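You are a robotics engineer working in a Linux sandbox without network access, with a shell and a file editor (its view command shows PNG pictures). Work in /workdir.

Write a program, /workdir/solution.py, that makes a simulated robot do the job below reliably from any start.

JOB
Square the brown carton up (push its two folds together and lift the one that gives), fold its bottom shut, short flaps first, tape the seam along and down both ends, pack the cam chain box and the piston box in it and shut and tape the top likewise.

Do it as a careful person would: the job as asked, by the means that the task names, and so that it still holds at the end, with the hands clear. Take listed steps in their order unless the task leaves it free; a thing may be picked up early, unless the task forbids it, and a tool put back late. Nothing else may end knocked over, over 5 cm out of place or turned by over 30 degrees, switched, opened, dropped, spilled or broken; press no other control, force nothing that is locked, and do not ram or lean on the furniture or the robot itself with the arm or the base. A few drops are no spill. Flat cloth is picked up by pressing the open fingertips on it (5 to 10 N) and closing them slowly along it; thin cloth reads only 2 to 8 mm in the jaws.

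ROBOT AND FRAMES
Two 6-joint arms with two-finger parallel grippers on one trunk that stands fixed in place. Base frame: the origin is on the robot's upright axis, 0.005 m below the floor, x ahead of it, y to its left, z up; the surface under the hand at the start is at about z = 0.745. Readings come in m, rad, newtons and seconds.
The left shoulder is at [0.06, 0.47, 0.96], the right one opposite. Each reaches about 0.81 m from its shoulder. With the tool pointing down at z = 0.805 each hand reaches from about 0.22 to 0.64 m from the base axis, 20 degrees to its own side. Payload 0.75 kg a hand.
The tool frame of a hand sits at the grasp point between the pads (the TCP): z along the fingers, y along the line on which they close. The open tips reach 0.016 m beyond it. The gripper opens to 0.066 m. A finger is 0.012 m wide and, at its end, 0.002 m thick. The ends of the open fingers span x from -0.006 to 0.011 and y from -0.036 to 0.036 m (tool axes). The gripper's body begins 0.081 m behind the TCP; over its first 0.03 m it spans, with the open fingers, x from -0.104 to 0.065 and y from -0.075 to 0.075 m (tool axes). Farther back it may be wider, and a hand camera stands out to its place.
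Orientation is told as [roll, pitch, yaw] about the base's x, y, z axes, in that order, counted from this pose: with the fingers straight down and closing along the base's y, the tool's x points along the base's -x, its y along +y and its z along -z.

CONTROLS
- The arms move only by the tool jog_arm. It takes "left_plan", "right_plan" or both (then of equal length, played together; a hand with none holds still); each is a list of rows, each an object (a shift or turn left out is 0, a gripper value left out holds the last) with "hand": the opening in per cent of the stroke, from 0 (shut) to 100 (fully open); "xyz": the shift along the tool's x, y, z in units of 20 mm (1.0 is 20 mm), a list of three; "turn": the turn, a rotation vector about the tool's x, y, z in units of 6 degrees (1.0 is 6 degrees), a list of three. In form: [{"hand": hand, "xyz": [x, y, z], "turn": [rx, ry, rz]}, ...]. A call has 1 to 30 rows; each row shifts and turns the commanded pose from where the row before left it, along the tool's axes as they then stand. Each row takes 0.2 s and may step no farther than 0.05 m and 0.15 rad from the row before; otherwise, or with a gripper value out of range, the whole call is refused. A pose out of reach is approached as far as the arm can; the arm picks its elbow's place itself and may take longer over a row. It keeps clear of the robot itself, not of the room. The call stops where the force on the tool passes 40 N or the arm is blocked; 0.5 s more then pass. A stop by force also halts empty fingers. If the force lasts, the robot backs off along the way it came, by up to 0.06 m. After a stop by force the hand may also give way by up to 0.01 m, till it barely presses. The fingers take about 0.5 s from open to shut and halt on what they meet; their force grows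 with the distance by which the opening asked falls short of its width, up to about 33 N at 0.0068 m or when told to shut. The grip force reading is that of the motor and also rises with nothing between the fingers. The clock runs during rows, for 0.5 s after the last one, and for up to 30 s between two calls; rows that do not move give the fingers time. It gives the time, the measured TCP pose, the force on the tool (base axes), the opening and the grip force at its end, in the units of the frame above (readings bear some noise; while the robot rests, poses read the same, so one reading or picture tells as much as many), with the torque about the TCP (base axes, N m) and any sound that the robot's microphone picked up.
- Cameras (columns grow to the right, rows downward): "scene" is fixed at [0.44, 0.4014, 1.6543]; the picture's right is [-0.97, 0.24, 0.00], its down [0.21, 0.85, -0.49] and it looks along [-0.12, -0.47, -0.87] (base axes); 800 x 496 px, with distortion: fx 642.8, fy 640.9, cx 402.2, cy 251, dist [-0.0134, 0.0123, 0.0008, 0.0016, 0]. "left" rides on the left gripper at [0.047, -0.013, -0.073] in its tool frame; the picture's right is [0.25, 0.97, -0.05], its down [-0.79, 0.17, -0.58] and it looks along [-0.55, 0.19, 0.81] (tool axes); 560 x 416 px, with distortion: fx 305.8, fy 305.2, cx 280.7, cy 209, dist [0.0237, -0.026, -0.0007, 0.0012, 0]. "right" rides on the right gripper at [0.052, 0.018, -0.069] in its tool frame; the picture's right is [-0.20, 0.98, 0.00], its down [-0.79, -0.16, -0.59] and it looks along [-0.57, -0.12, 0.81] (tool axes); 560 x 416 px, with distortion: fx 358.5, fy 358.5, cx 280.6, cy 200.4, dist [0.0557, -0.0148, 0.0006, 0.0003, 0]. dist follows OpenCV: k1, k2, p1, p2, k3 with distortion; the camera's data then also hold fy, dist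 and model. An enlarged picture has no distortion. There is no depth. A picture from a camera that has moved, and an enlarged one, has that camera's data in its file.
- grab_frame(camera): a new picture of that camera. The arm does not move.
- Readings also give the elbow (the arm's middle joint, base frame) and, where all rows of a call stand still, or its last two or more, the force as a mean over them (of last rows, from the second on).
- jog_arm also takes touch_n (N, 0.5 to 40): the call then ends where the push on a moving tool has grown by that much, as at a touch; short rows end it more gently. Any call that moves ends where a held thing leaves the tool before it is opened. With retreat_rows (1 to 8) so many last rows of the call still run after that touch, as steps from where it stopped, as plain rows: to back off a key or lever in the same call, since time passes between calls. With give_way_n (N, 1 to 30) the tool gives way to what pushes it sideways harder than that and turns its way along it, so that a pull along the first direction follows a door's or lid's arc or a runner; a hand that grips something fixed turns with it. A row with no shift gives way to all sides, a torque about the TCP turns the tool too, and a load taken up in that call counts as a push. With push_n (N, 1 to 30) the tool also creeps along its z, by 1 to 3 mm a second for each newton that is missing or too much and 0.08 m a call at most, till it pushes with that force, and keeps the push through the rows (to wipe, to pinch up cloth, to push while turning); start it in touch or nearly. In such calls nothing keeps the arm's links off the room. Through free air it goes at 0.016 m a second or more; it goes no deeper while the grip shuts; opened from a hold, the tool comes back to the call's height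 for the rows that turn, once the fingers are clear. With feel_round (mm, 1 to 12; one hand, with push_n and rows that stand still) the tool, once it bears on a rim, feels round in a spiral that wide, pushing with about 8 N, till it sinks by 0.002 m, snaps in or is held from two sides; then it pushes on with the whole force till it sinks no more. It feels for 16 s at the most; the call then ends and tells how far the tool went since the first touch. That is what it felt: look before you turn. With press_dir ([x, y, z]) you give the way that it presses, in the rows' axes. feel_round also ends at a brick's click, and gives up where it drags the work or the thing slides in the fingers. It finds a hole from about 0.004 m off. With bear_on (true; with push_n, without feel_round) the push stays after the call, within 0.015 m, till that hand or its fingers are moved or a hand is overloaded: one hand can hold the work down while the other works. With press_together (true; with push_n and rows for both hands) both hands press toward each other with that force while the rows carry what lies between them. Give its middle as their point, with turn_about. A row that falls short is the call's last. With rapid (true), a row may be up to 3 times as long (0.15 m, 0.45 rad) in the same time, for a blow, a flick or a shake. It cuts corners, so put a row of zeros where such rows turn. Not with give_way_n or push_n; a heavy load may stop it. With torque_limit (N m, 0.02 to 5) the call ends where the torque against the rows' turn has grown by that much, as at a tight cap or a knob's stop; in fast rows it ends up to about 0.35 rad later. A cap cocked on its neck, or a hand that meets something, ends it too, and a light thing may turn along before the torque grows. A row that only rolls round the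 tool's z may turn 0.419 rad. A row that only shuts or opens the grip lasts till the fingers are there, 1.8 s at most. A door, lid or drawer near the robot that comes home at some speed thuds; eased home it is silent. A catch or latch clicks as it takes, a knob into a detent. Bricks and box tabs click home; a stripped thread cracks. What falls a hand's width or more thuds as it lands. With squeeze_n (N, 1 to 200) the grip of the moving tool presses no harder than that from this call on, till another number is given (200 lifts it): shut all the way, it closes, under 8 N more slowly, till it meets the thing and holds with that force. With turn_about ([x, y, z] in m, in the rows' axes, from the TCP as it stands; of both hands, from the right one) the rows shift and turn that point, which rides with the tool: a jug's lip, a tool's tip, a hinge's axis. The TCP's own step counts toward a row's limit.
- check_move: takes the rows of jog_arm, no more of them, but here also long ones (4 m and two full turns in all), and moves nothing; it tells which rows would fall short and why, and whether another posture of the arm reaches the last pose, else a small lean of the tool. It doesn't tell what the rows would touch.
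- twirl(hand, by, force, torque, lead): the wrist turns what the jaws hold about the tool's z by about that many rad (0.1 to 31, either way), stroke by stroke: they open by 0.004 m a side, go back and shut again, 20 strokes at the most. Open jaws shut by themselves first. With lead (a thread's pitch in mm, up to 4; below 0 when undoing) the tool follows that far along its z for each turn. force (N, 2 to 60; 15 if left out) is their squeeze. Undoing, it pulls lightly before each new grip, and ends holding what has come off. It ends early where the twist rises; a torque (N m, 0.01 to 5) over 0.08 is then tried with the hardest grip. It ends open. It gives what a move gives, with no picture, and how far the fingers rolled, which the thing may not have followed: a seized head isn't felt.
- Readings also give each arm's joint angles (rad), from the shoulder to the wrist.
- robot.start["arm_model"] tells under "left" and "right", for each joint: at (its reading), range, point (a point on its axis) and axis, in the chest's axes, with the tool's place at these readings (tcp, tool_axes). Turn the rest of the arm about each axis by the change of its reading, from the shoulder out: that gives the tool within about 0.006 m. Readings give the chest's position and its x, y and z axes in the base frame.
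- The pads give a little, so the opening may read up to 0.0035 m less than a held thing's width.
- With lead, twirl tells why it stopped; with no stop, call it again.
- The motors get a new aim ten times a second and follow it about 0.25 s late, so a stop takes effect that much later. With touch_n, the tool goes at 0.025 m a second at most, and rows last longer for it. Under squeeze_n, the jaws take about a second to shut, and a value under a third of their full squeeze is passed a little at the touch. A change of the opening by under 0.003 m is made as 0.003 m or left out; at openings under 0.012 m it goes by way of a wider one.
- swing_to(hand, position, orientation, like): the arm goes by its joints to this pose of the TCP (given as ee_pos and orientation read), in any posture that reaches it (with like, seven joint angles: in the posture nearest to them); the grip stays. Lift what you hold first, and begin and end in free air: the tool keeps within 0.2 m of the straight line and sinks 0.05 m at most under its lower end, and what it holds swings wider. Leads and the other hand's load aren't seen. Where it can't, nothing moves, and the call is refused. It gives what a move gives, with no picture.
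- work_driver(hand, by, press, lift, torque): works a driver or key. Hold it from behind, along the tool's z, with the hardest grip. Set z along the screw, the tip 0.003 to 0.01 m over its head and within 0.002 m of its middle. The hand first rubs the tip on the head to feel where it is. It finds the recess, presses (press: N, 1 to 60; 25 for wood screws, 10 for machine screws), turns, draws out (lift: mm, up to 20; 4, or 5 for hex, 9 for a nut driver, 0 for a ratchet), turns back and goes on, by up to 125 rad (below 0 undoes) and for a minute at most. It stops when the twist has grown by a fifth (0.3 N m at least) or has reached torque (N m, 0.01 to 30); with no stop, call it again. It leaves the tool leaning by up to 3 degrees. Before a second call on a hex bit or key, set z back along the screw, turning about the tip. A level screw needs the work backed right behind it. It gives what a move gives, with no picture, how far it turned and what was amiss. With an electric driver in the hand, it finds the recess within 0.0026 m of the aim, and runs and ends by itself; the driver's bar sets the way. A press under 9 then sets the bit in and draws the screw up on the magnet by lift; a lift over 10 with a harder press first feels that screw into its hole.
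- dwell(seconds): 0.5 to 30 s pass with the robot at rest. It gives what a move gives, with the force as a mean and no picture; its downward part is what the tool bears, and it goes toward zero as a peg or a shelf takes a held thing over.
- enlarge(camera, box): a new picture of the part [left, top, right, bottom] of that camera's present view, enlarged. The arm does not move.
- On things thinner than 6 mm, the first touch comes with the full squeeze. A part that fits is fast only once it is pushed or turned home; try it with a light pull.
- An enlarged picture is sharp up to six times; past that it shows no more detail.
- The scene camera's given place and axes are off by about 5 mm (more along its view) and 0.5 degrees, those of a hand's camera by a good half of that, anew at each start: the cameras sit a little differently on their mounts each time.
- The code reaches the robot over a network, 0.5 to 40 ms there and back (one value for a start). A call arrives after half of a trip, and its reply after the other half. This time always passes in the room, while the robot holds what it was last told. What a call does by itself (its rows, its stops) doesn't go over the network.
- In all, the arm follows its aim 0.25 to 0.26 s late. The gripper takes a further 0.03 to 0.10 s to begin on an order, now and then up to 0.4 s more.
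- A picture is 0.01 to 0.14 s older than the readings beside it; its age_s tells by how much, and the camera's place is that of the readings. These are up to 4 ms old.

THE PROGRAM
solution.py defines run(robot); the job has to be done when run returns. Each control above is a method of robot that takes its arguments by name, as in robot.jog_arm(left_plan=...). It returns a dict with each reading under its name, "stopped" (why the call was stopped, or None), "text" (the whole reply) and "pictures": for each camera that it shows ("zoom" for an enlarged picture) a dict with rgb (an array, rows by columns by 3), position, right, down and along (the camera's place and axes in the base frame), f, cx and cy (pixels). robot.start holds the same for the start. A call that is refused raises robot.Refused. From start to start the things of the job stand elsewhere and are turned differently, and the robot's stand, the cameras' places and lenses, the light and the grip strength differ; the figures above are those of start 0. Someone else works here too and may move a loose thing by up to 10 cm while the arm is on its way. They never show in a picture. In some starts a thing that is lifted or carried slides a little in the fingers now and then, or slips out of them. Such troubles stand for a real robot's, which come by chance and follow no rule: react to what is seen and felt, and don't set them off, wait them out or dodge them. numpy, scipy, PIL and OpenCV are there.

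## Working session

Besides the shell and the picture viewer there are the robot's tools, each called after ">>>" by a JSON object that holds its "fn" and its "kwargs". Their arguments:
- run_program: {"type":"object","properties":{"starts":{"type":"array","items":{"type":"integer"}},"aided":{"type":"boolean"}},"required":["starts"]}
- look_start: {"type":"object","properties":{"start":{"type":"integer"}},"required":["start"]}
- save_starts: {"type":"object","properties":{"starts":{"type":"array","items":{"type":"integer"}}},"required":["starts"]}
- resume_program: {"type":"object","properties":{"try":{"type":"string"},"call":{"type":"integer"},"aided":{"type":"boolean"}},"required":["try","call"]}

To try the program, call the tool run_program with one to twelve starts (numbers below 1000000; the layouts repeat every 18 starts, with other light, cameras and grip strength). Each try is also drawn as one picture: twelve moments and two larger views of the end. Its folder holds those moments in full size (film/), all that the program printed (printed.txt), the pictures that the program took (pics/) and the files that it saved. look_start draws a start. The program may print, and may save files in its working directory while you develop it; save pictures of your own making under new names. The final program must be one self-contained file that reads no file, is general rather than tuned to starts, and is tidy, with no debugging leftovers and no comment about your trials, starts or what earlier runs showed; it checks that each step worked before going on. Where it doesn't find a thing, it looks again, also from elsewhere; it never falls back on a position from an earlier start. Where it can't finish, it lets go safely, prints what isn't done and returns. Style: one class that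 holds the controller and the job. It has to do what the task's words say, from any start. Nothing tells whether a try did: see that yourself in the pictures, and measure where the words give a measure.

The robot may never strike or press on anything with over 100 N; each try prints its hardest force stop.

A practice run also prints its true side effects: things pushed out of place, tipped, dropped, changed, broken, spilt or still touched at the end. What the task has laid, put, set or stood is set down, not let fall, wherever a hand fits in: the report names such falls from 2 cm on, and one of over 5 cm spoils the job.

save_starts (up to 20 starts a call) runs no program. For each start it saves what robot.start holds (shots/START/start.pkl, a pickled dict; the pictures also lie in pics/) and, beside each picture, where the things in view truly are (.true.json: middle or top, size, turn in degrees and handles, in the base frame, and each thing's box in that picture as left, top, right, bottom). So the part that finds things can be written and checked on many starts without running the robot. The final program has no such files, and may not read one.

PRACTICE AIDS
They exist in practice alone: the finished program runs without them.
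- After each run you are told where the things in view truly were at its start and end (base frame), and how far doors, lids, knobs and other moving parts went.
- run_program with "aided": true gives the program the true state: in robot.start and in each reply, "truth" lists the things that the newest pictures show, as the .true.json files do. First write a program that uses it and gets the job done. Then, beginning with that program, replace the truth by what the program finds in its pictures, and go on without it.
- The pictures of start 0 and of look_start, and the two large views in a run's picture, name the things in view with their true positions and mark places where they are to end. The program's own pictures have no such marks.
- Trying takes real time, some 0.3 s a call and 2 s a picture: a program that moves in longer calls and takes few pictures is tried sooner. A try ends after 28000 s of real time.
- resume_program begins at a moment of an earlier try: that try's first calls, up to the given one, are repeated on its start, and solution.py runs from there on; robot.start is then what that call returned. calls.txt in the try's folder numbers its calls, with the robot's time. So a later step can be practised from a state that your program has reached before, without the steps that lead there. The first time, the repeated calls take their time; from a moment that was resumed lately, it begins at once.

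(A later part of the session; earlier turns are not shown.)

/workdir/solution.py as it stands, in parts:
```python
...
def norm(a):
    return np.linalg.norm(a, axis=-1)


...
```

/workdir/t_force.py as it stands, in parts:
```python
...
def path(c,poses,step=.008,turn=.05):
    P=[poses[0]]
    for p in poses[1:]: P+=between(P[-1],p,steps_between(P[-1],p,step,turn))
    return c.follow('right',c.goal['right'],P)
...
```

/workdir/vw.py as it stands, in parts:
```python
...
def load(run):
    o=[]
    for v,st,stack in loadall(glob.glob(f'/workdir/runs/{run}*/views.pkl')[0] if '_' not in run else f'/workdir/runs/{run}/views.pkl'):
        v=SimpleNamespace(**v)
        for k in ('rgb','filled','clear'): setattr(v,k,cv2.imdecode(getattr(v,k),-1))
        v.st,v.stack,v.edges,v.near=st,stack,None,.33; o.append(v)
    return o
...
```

```bash
cd /workdir && ls runs/105_start164 runs/105_start164/film && ls runs/105_start164/pics | tail -12 && ls runs/105_start164/pics | wc -l && cat runs/105_start164/printed.txt
```

```text
runs/105_start164:
calls.txt
film
film.png
pics
printed.txt
solution.py

runs/105_start164/film:
00_0s.png
01_97s.png
02_267s.png
03_514s.png
04_657s.png
05_902s.png
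06_1113s.png
07_1213s.png
08_1294s.png
09_1359s.png
10_1483s.png
11_1654s.png
833_zoom.json
833_zoom.png
845_left.json
845_left.png
848_right.json
848_right.png
849_scene.json
849_scene.png
852_left.json
852_left.png
855_right.json
855_right.png
500
Trouble: the cam chain box is no longer where it was.
Trouble: the cam chain box is out of reach.
The carton is packed and taped.
```

View /workdir/runs/105_start164/film.png

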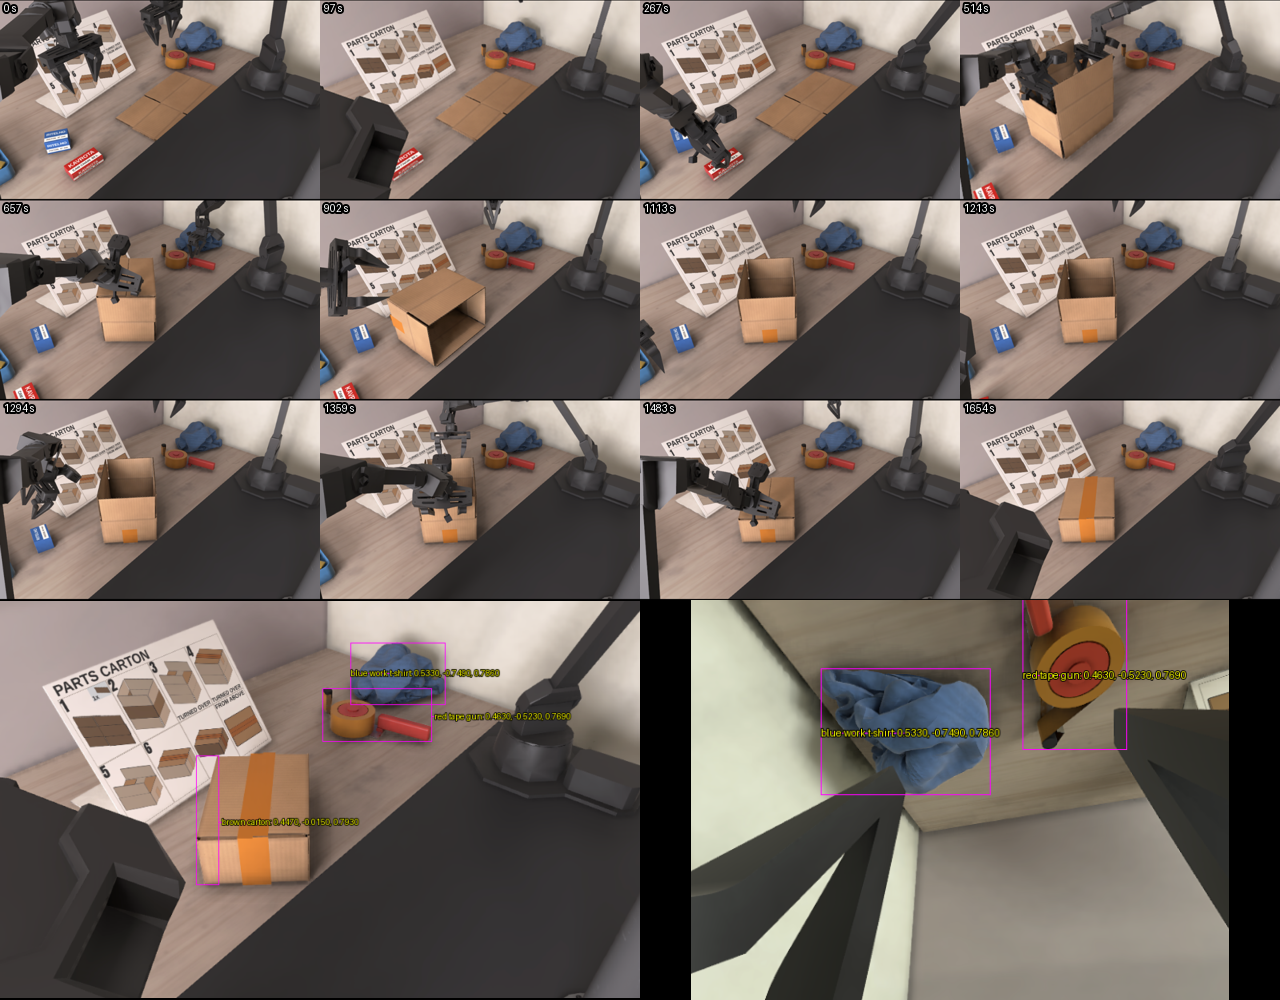

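```bash
cd /workdir && python3 - <<'E'
import glob,os,cv2,numpy as np
S=[160,161,162,163,164,165,166,167,168,169,171,172]
tiles=[]
for s in S:
    d=f'runs/105_start{s}/pics/'
    for cam in('left','right'):
        f=sorted(glob.glob(d+f'*_{cam}.png'),key=lambda p:int(os.path.basename(p).split('_')[0]))[-1]
        im=cv2.resize(cv2.imread(f),(320,238),interpolation=cv2.INTER_AREA)
        cv2.putText(im,f'{s} {cam}',(4,16),0,.55,(0,255,255),2)
        tiles.append(im)
rows=[np.hstack(tiles[i:i+6]) for i in range(0,24,6)]
cv2.imwrite('/tmp/ends105.png',np.vstack(rows))
E
head -5 runs/105_start160/calls.txt; grep -n -i dwell runs/105_start160/calls.txt; cat runs/105_start160/pics/$(ls runs/105_start160/pics | grep left.json | tail -1)
```

```text
1 0.0 s grab_frame
2 0.8 s swing_to
3 1.5 s swing_to
4 8.0 s jog_arm
5 12.6 s jog_arm
6:6 13.6 s dwell
9:9 16.7 s dwell
12:12 20.2 s dwell
15:15 24.0 s dwell
18:18 27.9 s dwell
22:22 36.5 s dwell
25:25 40.9 s dwell
28:28 46.4 s dwell
32:32 57.0 s dwell
35:35 61.1 s dwell
40:40 67.5 s dwell
44:44 78.8 s dwell
51:51 90.8 s dwell
54:54 94.0 s dwell
57:57 96.7 s dwell
60:60 99.4 s dwell
63:63 105.9 s dwell
67:67 114.1 s dwell
70:70 118.3 s dwell
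73:73 124.6 s dwell
77:77 133.3 s dwell
82:82 144.1 s dwell
86:86 155.8 s dwell
96:96 207.5 s dwell
99:99 211.0 s dwell
123:123 254.0 s dwell
126:126 257.0 s dwell
205:205 384.7 s dwell
233:233 452.0 s dwell
236:236 459.2 s dwell
249:249 509.2 s dwell
252:252 517.1 s dwell
255:255 523.4 s dwell
271:271 566.5 s dwell
274:274 570.3 s dwell
288:288 623.8 s dwell
296:296 640.8 s dwell
301:301 648.8 s dwell
304:304 652.0 s dwell
396:396 803.3 s dwell
400:400 808.9 s dwell
403:403 811.2 s dwell
417:417 845.6 s dwell
420:420 852.8 s dwell
437:437 897.2 s dwell
440:440 903.3 s dwell
459:459 958.3 s dwell
462:462 965.7 s dwell
480:480 1007.6 s dwell
483:483 1012.2 s dwell
487:487 1017.0 s dwell
494:494 1034.2 s dwell
497:497 1041.3 s dwell
500:500 1044.5 s dwell
521:521 1085.0 s dwell
524:524 1088.0 s dwell
528:528 1093.2 s dwell
530:530 1094.2 s dwell
534:534 1107.1 s dwell
537:537 1110.5 s dwell
540:540 1113.4 s dwell
561:561 1150.5 s dwell
564:564 1153.4 s dwell
568:568 1158.7 s dwell
579:579 1208.5 s dwell
582:582 1217.0 s dwell
585:585 1220.3 s dwell
599:599 1274.6 s dwell
607:607 1290.6 s dwell
612:612 1297.5 s dwell
615:615 1300.9 s dwell
723:723 1459.9 s dwell
727:727 1465.1 s dwell
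730:730 1467.3 s dwell
732:732 1468.8 s dwell
{"position": [0.1791, 0.1043, 1.0743], "right": [0.8509, 0.4707, 0.2333], "down": [0.2588, -0.762, 0.5936], "along": [0.4571, -0.4447, -0.7702], "f": 329.3, "cx": 286.8, "cy": 206.9, "fy": 328.6, "dist": [0.0427, -0.0137, 0.0002, 0.0008, 0], "model": "radial", "age_s": 0.029}
```

View /tmp/ends105.png

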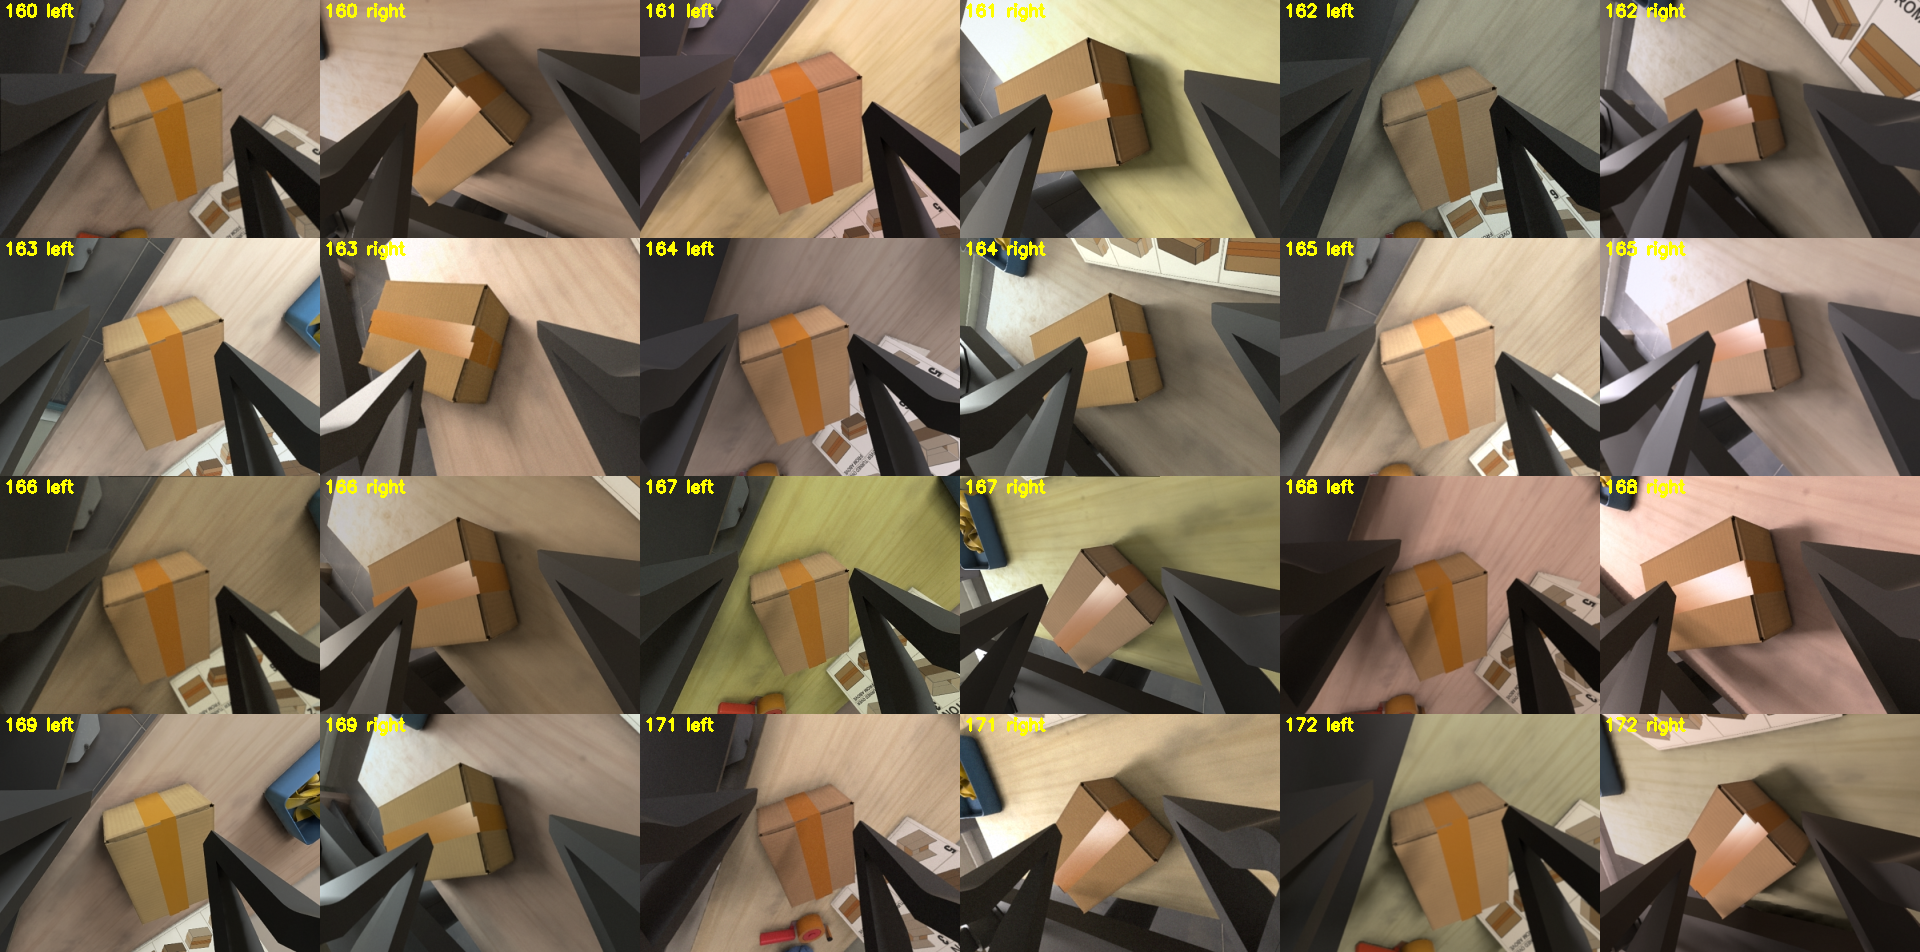

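```bash
cd /workdir && python3 - <<'E'
import glob,os,cv2,json,numpy as np
S=[160,161,162,163,164,165,166,167,168,169,171,172]
tiles=[]
num=lambda p:int(os.path.basename(p).split('_')[0])
for s in S:
    d=f'runs/105_start{s}/'
    calls=[l.split() for l in open(d+'calls.txt')]
    t=[float(c[1]) for c in calls]
    long_=[i+1 for i in range(1,len(calls)) if calls[i][3]=='dwell' and t[i]-t[i-1]>24]
    fs=sorted(glob.glob(d+'pics/*_left.png'),key=num)
    J=[json.load(open(f[:-3]+'json')) for f in fs]
    P=np.array([j['position'] for j in J]); A=np.array([j['along'] for j in J])
    N=np.array([num(f) for f in fs]); last=N[-1]
    mid=np.flatnonzero((N>0.4*last)&(N<0.68*last))
    b=mid[np.argmin(np.linalg.norm(P[mid]-P[-1]-[0,0,.0835],axis=1))]
    c=[i for i in range(len(fs)) if P[i,2]>1.12 and A[i,2]<-0.85 and P[i,1]<0.08 and 0.65*last<N[i]<0.83*last]
    print(s,long_,N[b],[(N[i],P[i].round(2).tolist()) for i in c])
    for name,i in(('bottom',b),('packed',c[-1])):
        im=cv2.resize(cv2.imread(fs[i]),(320,238),interpolation=cv2.INTER_AREA)
        if name=='packed': im=(255*(im/255)**.6).astype('u1')
        cv2.putText(im,f'{s} {name}',(4,16),0,.55,(0,255,255),2)
        tiles.append(im)
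cv2.imwrite('/tmp/in105.png',np.vstack([np.hstack(tiles[i:i+6]) for i in range(0,24,6)]))
E
cmp solution.py runs/105_start160/solution.py && echo same; grep -h Trouble runs/105_*/printed.txt; grep -c "packed and taped" runs/085_*/printed.txt runs/097_*/printed.txt runs/101_*/printed.txt | tr '\n' ' '; grep Trouble runs/085_*/printed.txt runs/097_*/printed.txt runs/101_*/printed.txt | cut -c1-170
```

```text
160 [249, 288, 579, 599] 438 [(np.int64(525), [0.33, -0.0, 1.17]), (np.int64(566), [0.32, -0.01, 1.17]), (np.int64(568), [0.32, -0.01, 1.17]), (np.int64(606), [0.32, -0.01, 1.17])]
161 [275, 315, 615, 634] 476 [(np.int64(563), [0.33, 0.0, 1.14]), (np.int64(603), [0.33, 0.0, 1.14]), (np.int64(605), [0.33, 0.0, 1.14]), (np.int64(644), [0.33, 0.0, 1.14])]
162 [249, 291, 613, 633] 476 [(np.int64(562), [0.29, -0.01, 1.16]), (np.int64(601), [0.29, -0.01, 1.15]), (np.int64(603), [0.29, -0.01, 1.15]), (np.int64(641), [0.29, -0.01, 1.15])]
163 [269, 309, 656, 676] 514 [(np.int64(601), [0.33, 0.01, 1.17]), (np.int64(641), [0.33, 0.0, 1.17]), (np.int64(643), [0.33, 0.0, 1.17]), (np.int64(682), [0.33, 0.0, 1.17])]
164 [251, 290, 680, 700] 444 [(np.int64(570), [0.31, -0.02, 1.14]), (np.int64(624), [0.3, -0.01, 1.14]), (np.int64(665), [0.29, -0.01, 1.16]), (np.int64(667), [0.29, -0.01, 1.16]), (np.int64(707), [0.31, -0.02, 1.14])]
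165 [224, 265, 558, 578] 413 [(np.int64(499), [0.32, -0.01, 1.14]), (np.int64(541), [0.33, -0.0, 1.14]), (np.int64(543), [0.33, -0.0, 1.14]), (np.int64(582), [0.33, -0.0, 1.14])]
166 [251, 292, 598, 617] 459 [(np.int64(544), [0.32, -0.0, 1.16]), (np.int64(586), [0.32, 0.0, 1.16]), (np.int64(588), [0.32, 0.0, 1.16]), (np.int64(626), [0.32, 0.0, 1.16])]
167 [249, 287, 578, 598] 437 [(np.int64(523), [0.32, -0.0, 1.15]), (np.int64(564), [0.32, -0.0, 1.15]), (np.int64(566), [0.32, -0.0, 1.15]), (np.int64(604), [0.33, -0.0, 1.15])]
168 [224, 263, 557, 577] 413 [(np.int64(497), [0.32, -0.0, 1.16]), (np.int64(541), [0.32, -0.0, 1.15]), (np.int64(543), [0.32, -0.0, 1.15]), (np.int64(584), [0.32, -0.0, 1.15])]
169 [272, 313, 635, 654] 497 [(np.int64(583), [0.33, 0.0, 1.16]), (np.int64(622), [0.33, 0.0, 1.16]), (np.int64(624), [0.33, 0.0, 1.16]), (np.int64(662), [0.33, -0.0, 1.16])]
171 [278, 319, 615, 634] 474 [(np.int64(558), [0.32, -0.0, 1.16]), (np.int64(603), [0.32, -0.0, 1.15]), (np.int64(605), [0.32, -0.0, 1.15]), (np.int64(643), [0.32, -0.0, 1.15])]
172 [221, 261, 603, 624] 459 [(np.int64(547), [0.28, -0.01, 1.15]), (np.int64(588), [0.27, -0.01, 1.16]), (np.int64(590), [0.27, -0.01, 1.16]), (np.int64(629), [0.27, -0.01, 1.16])]
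same
Trouble: the cam chain box is no longer where it was.
Trouble: the cam chain box is out of reach.
Trouble: the piston box is no longer where it was.
runs/085_start36/printed.txt:1 runs/085_start37/printed.txt:1 runs/097_start100/printed.txt:1 runs/097_start101/printed.txt:1 runs/097_start90/printed.txt:1 runs/097_start91/printed.txt:1 runs/097_start92/printed.txt:1 runs/097_start93/printed.txt:1 runs/097_start94/printed.txt:1 runs/097_start95/printed.txt:1 runs/097_start96/printed.txt:1 runs/097_start97/printed.txt:1 runs/097_start98/printed.txt:1 runs/097_start99/printed.txt:1 runs/101_start134/printed.txt:0 runs/101_start135/printed.txt:1 runs/101_start136/printed.txt:1 runs/101_start137/printed.txt:1 runs/101_start138/printed.txt:1 runs/101_start139/printed.txt:1 runs/101_start140/printed.txt:1 runs/101_start141/printed.txt:1 runs/101_start142/printed.txt:1 runs/101_start143/printed.txt:1 runs/101_start144/printed.txt:1 runs/101_start145/printed.txt:1 runs/097_start100/printed.txt:Trouble: the cam chain box is no longer where it was.
runs/097_start93/printed.txt:Trouble: the cam chain box is no longer where it was.
runs/097_start97/printed.txt:Trouble: the piston box is no longer where it was.
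runs/097_start98/printed.txt:Trouble: a move was stopped (stopped in row 4 (left hand): the force on the tool passed its limit at 40 N (the readings are from after the st
runs/097_start99/printed.txt:Trouble: the piston box is no longer where it was.
runs/101_start134/printed.txt:Trouble: there is no room for the cam chain box.
runs/101_start134/printed.txt:Trouble: there is no room for the cam chain box.
runs/101_start134/printed.txt:Trouble: there is no room for the cam chain box.
runs/101_start134/printed.txt:Trouble: there is no room for the cam chain box.
runs/101_start134/printed.txt:Trouble: the folds do not give.
runs/101_start134/printed.txt:Trouble: the folds do not give.
runs/101_start134/printed.txt:Trouble: a move was stopped (stopped in row 9 (left hand): the force on the tool passed its limit at 40 N (the readings are from after the s
runs/101_start134/printed.txt:Trouble: a move was stopped (stopped in row 9 (left hand): the force on the tool passed its limit at 40 N (the readings are from after the s
runs/101_start137/printed.txt:Trouble: the cam chain box is no longer where it was.
runs/101_start141/printed.txt:Trouble: the cam chain box is no longer where it was.
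```

View /tmp/in105.png

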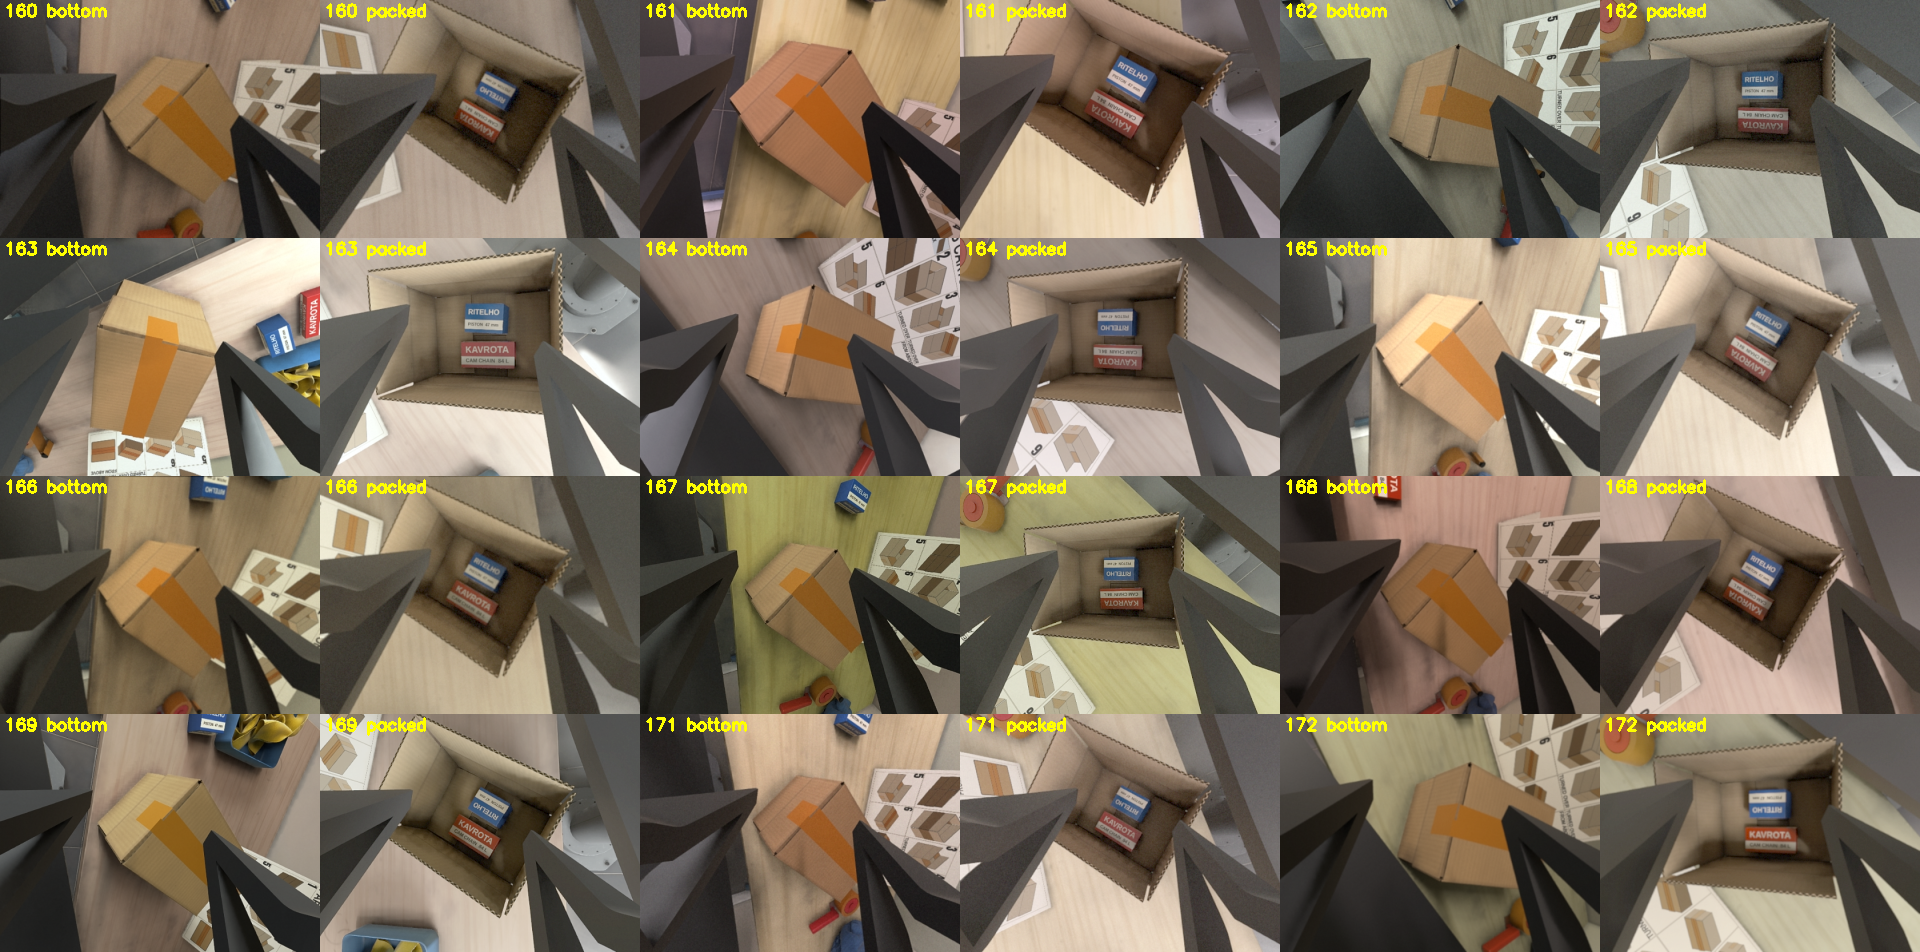

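```bash
cd /workdir && ls runs | head -8; for d in runs/*; do if ! grep -q -E "truth|import dev|import ctl|sys.path|exec\(" $d/solution.py; then echo "$d $(wc -l < $d/solution.py)"; fi; done | grep -v -E "^runs/(097|101|105)"; d=$(ls -d runs/001* | head -1); head -40 $d/solution.py; cmp final.py solution.py && echo "solution.py is the final build"
```

```text
002_start9
003_start2
004_start5
006_start5
007_start14
008_start14
009_start14
010_start14
runs/085_start36 1806
runs/085_start37 1806
solution.py is the final buildls: cannot access 'runs/001*': No such file or directory
head: cannot open '/solution.py' for reading: No such file or directory
```

```bash
cd /workdir && for d in runs/002_start9 runs/003_start2; do echo "== $d"; wc -l $d/solution.py $d/calls.txt; head -c 900 $d/solution.py; echo; head -c 400 $d/printed.txt; done; ls runs | cut -c1-3 | uniq | tr '\n' ' '
```

```text
== runs/002_start9
 17 runs/002_start9/solution.py
  6 runs/002_start9/calls.txt
 23 total
import numpy as np, os, time
def run(robot):
    print(os.getcwd(), [k for k in robot.start])
    t=time.time()
    r=robot.enlarge(camera="scene", box=[510,0,800,180])
    print(r['text'], {k:(v if k!='rgb' else v.shape) for k,v in r['pictures']['zoom'].items()})
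    r=robot.enlarge(camera="scene", box=[510,150,800,350])
    r=robot.enlarge(camera="scene", box=[580,360,800,496])
    print(time.time()-t); t=time.time()
    r=robot.jog_arm(left_plan=[{"xyz":[0,0,-1]}])
    print(time.time()-t); t=time.time()
    print(r['text'], list(r), list(r['pictures']))
    print(r.get('truth'))
    r=robot.check_move(left_plan=[{"xyz":[0,0,-30]}])
    print(r)
    r=robot.dwell(seconds=0.5)
    print(r['text'], list(r), list(r['pictures']))

/workdir/runs/002_start9 ['stopped', 'text', 'time_s', 'left_ee_pos', 'left_orientation', 'left_wrist_force', 'left_ft_torque', 'left_opening', 'left_grip_force', 'left_joint angles', 'left_elbow', 'right_ee_pos', 'right_orientation', 'right_wrist_force', 'right_ft_torque', 'right_opening', 'right_grip_force', 'right_joint angles', 'right_elbow', 'chest position', 'chest axes', 'truth', 'pictures'== runs/003_start2
  25 runs/003_start2/solution.py
  24 runs/003_start2/calls.txt
  49 total
import sys; sys.path.insert(0,'/workdir')
from lib import *
def run(robot):
    c=Ctl(robot)
    g=c.T('tape gun'); print(g)
    h='right'
    for i in range(3):
        c.by(h,[0,0,0]); c.show(h,'zero')
    for d in ([0,0,.05],[0,0,-.05],[.05,0,0],[-.05,0,0],[0,-.05,0],[0,.05,0],[0,0,.002],[0,0,.002],[0,0,.002],[0,0,.002]):
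        c.by(h,d); c.show(h,str(d))
    c.joint_to('left',A(.3,.4,1.05),R0); c.show('left')
    G=A(*g['centre']); u=Rz(g['yaw']*D)@X; v=np.cross(Z,u)
    camp=A(.052,.018,-.069); along=A(-.57,-.12,.81)
    nose=G+.11*u
    for name,tg,d,dist in (('top',G,-Z,.33),('nosetop',nose,-Z,.2),('left',nose,unit(-v-Z*.9),.22),('right',nose,unit(v-Z*.9),.22),('back',nose,unit(u*.7-v*.5-Z),.25)):
        best=None
        for roll in range(0,360,10):
            R=rv(d*roll*D)@frame(d,x=X)@frame(along,x=X).T
            p=tg-d*dist-R@camp
            for q in ik(h,p,R):
       
{'name': 'red tape gun', 'centre': [0.464, -0.524, 0.769], 'size': [0.307, 0.125, 0.058], 'yaw': 9.0, 'tilt': 0, 'foot_top_z': [0.74, 0.798], 'handles': [[0.374, -0.556, 0.769]]}
zero t=0.8 r p=[ 0.3576 -0.2161  1.0092] err_mm=[-0.1  0.3  0. ] rot=[0. 0. 0.] F=[-2.5 -1.4 -1.6] M=[-0.05, -0.15, -0.02] open=0.066 
zero t=1.5 r p=[ 0.3576 -0.2161  1.0092] err_mm=[-0.1  0.3  0. ] rot=[0. 0. 0.] F=[-3.002 003 004 006 007 008 009 010 011 012 013 014 015 016 017 018 019 020 021 022 023 024 025 026 027 028 029 030 031 032 033 034 035 036 037 038 039 040 041 042 043 044 045 046 047 048 049 050 051 052 053 054 055 056 057 058 059 060 061 062 063 064 065 066 067 068 069 070 071 072 073 074 075 076 077 078 079 080 081 082 083 084 085 086 087 088 089 090 091 092 093 094 095 096 097 098 099 100 101 102 103 104 105 78:- run 085: UNAIDED final.py (=bak/parts_084) 36,37 OK (safety)
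```

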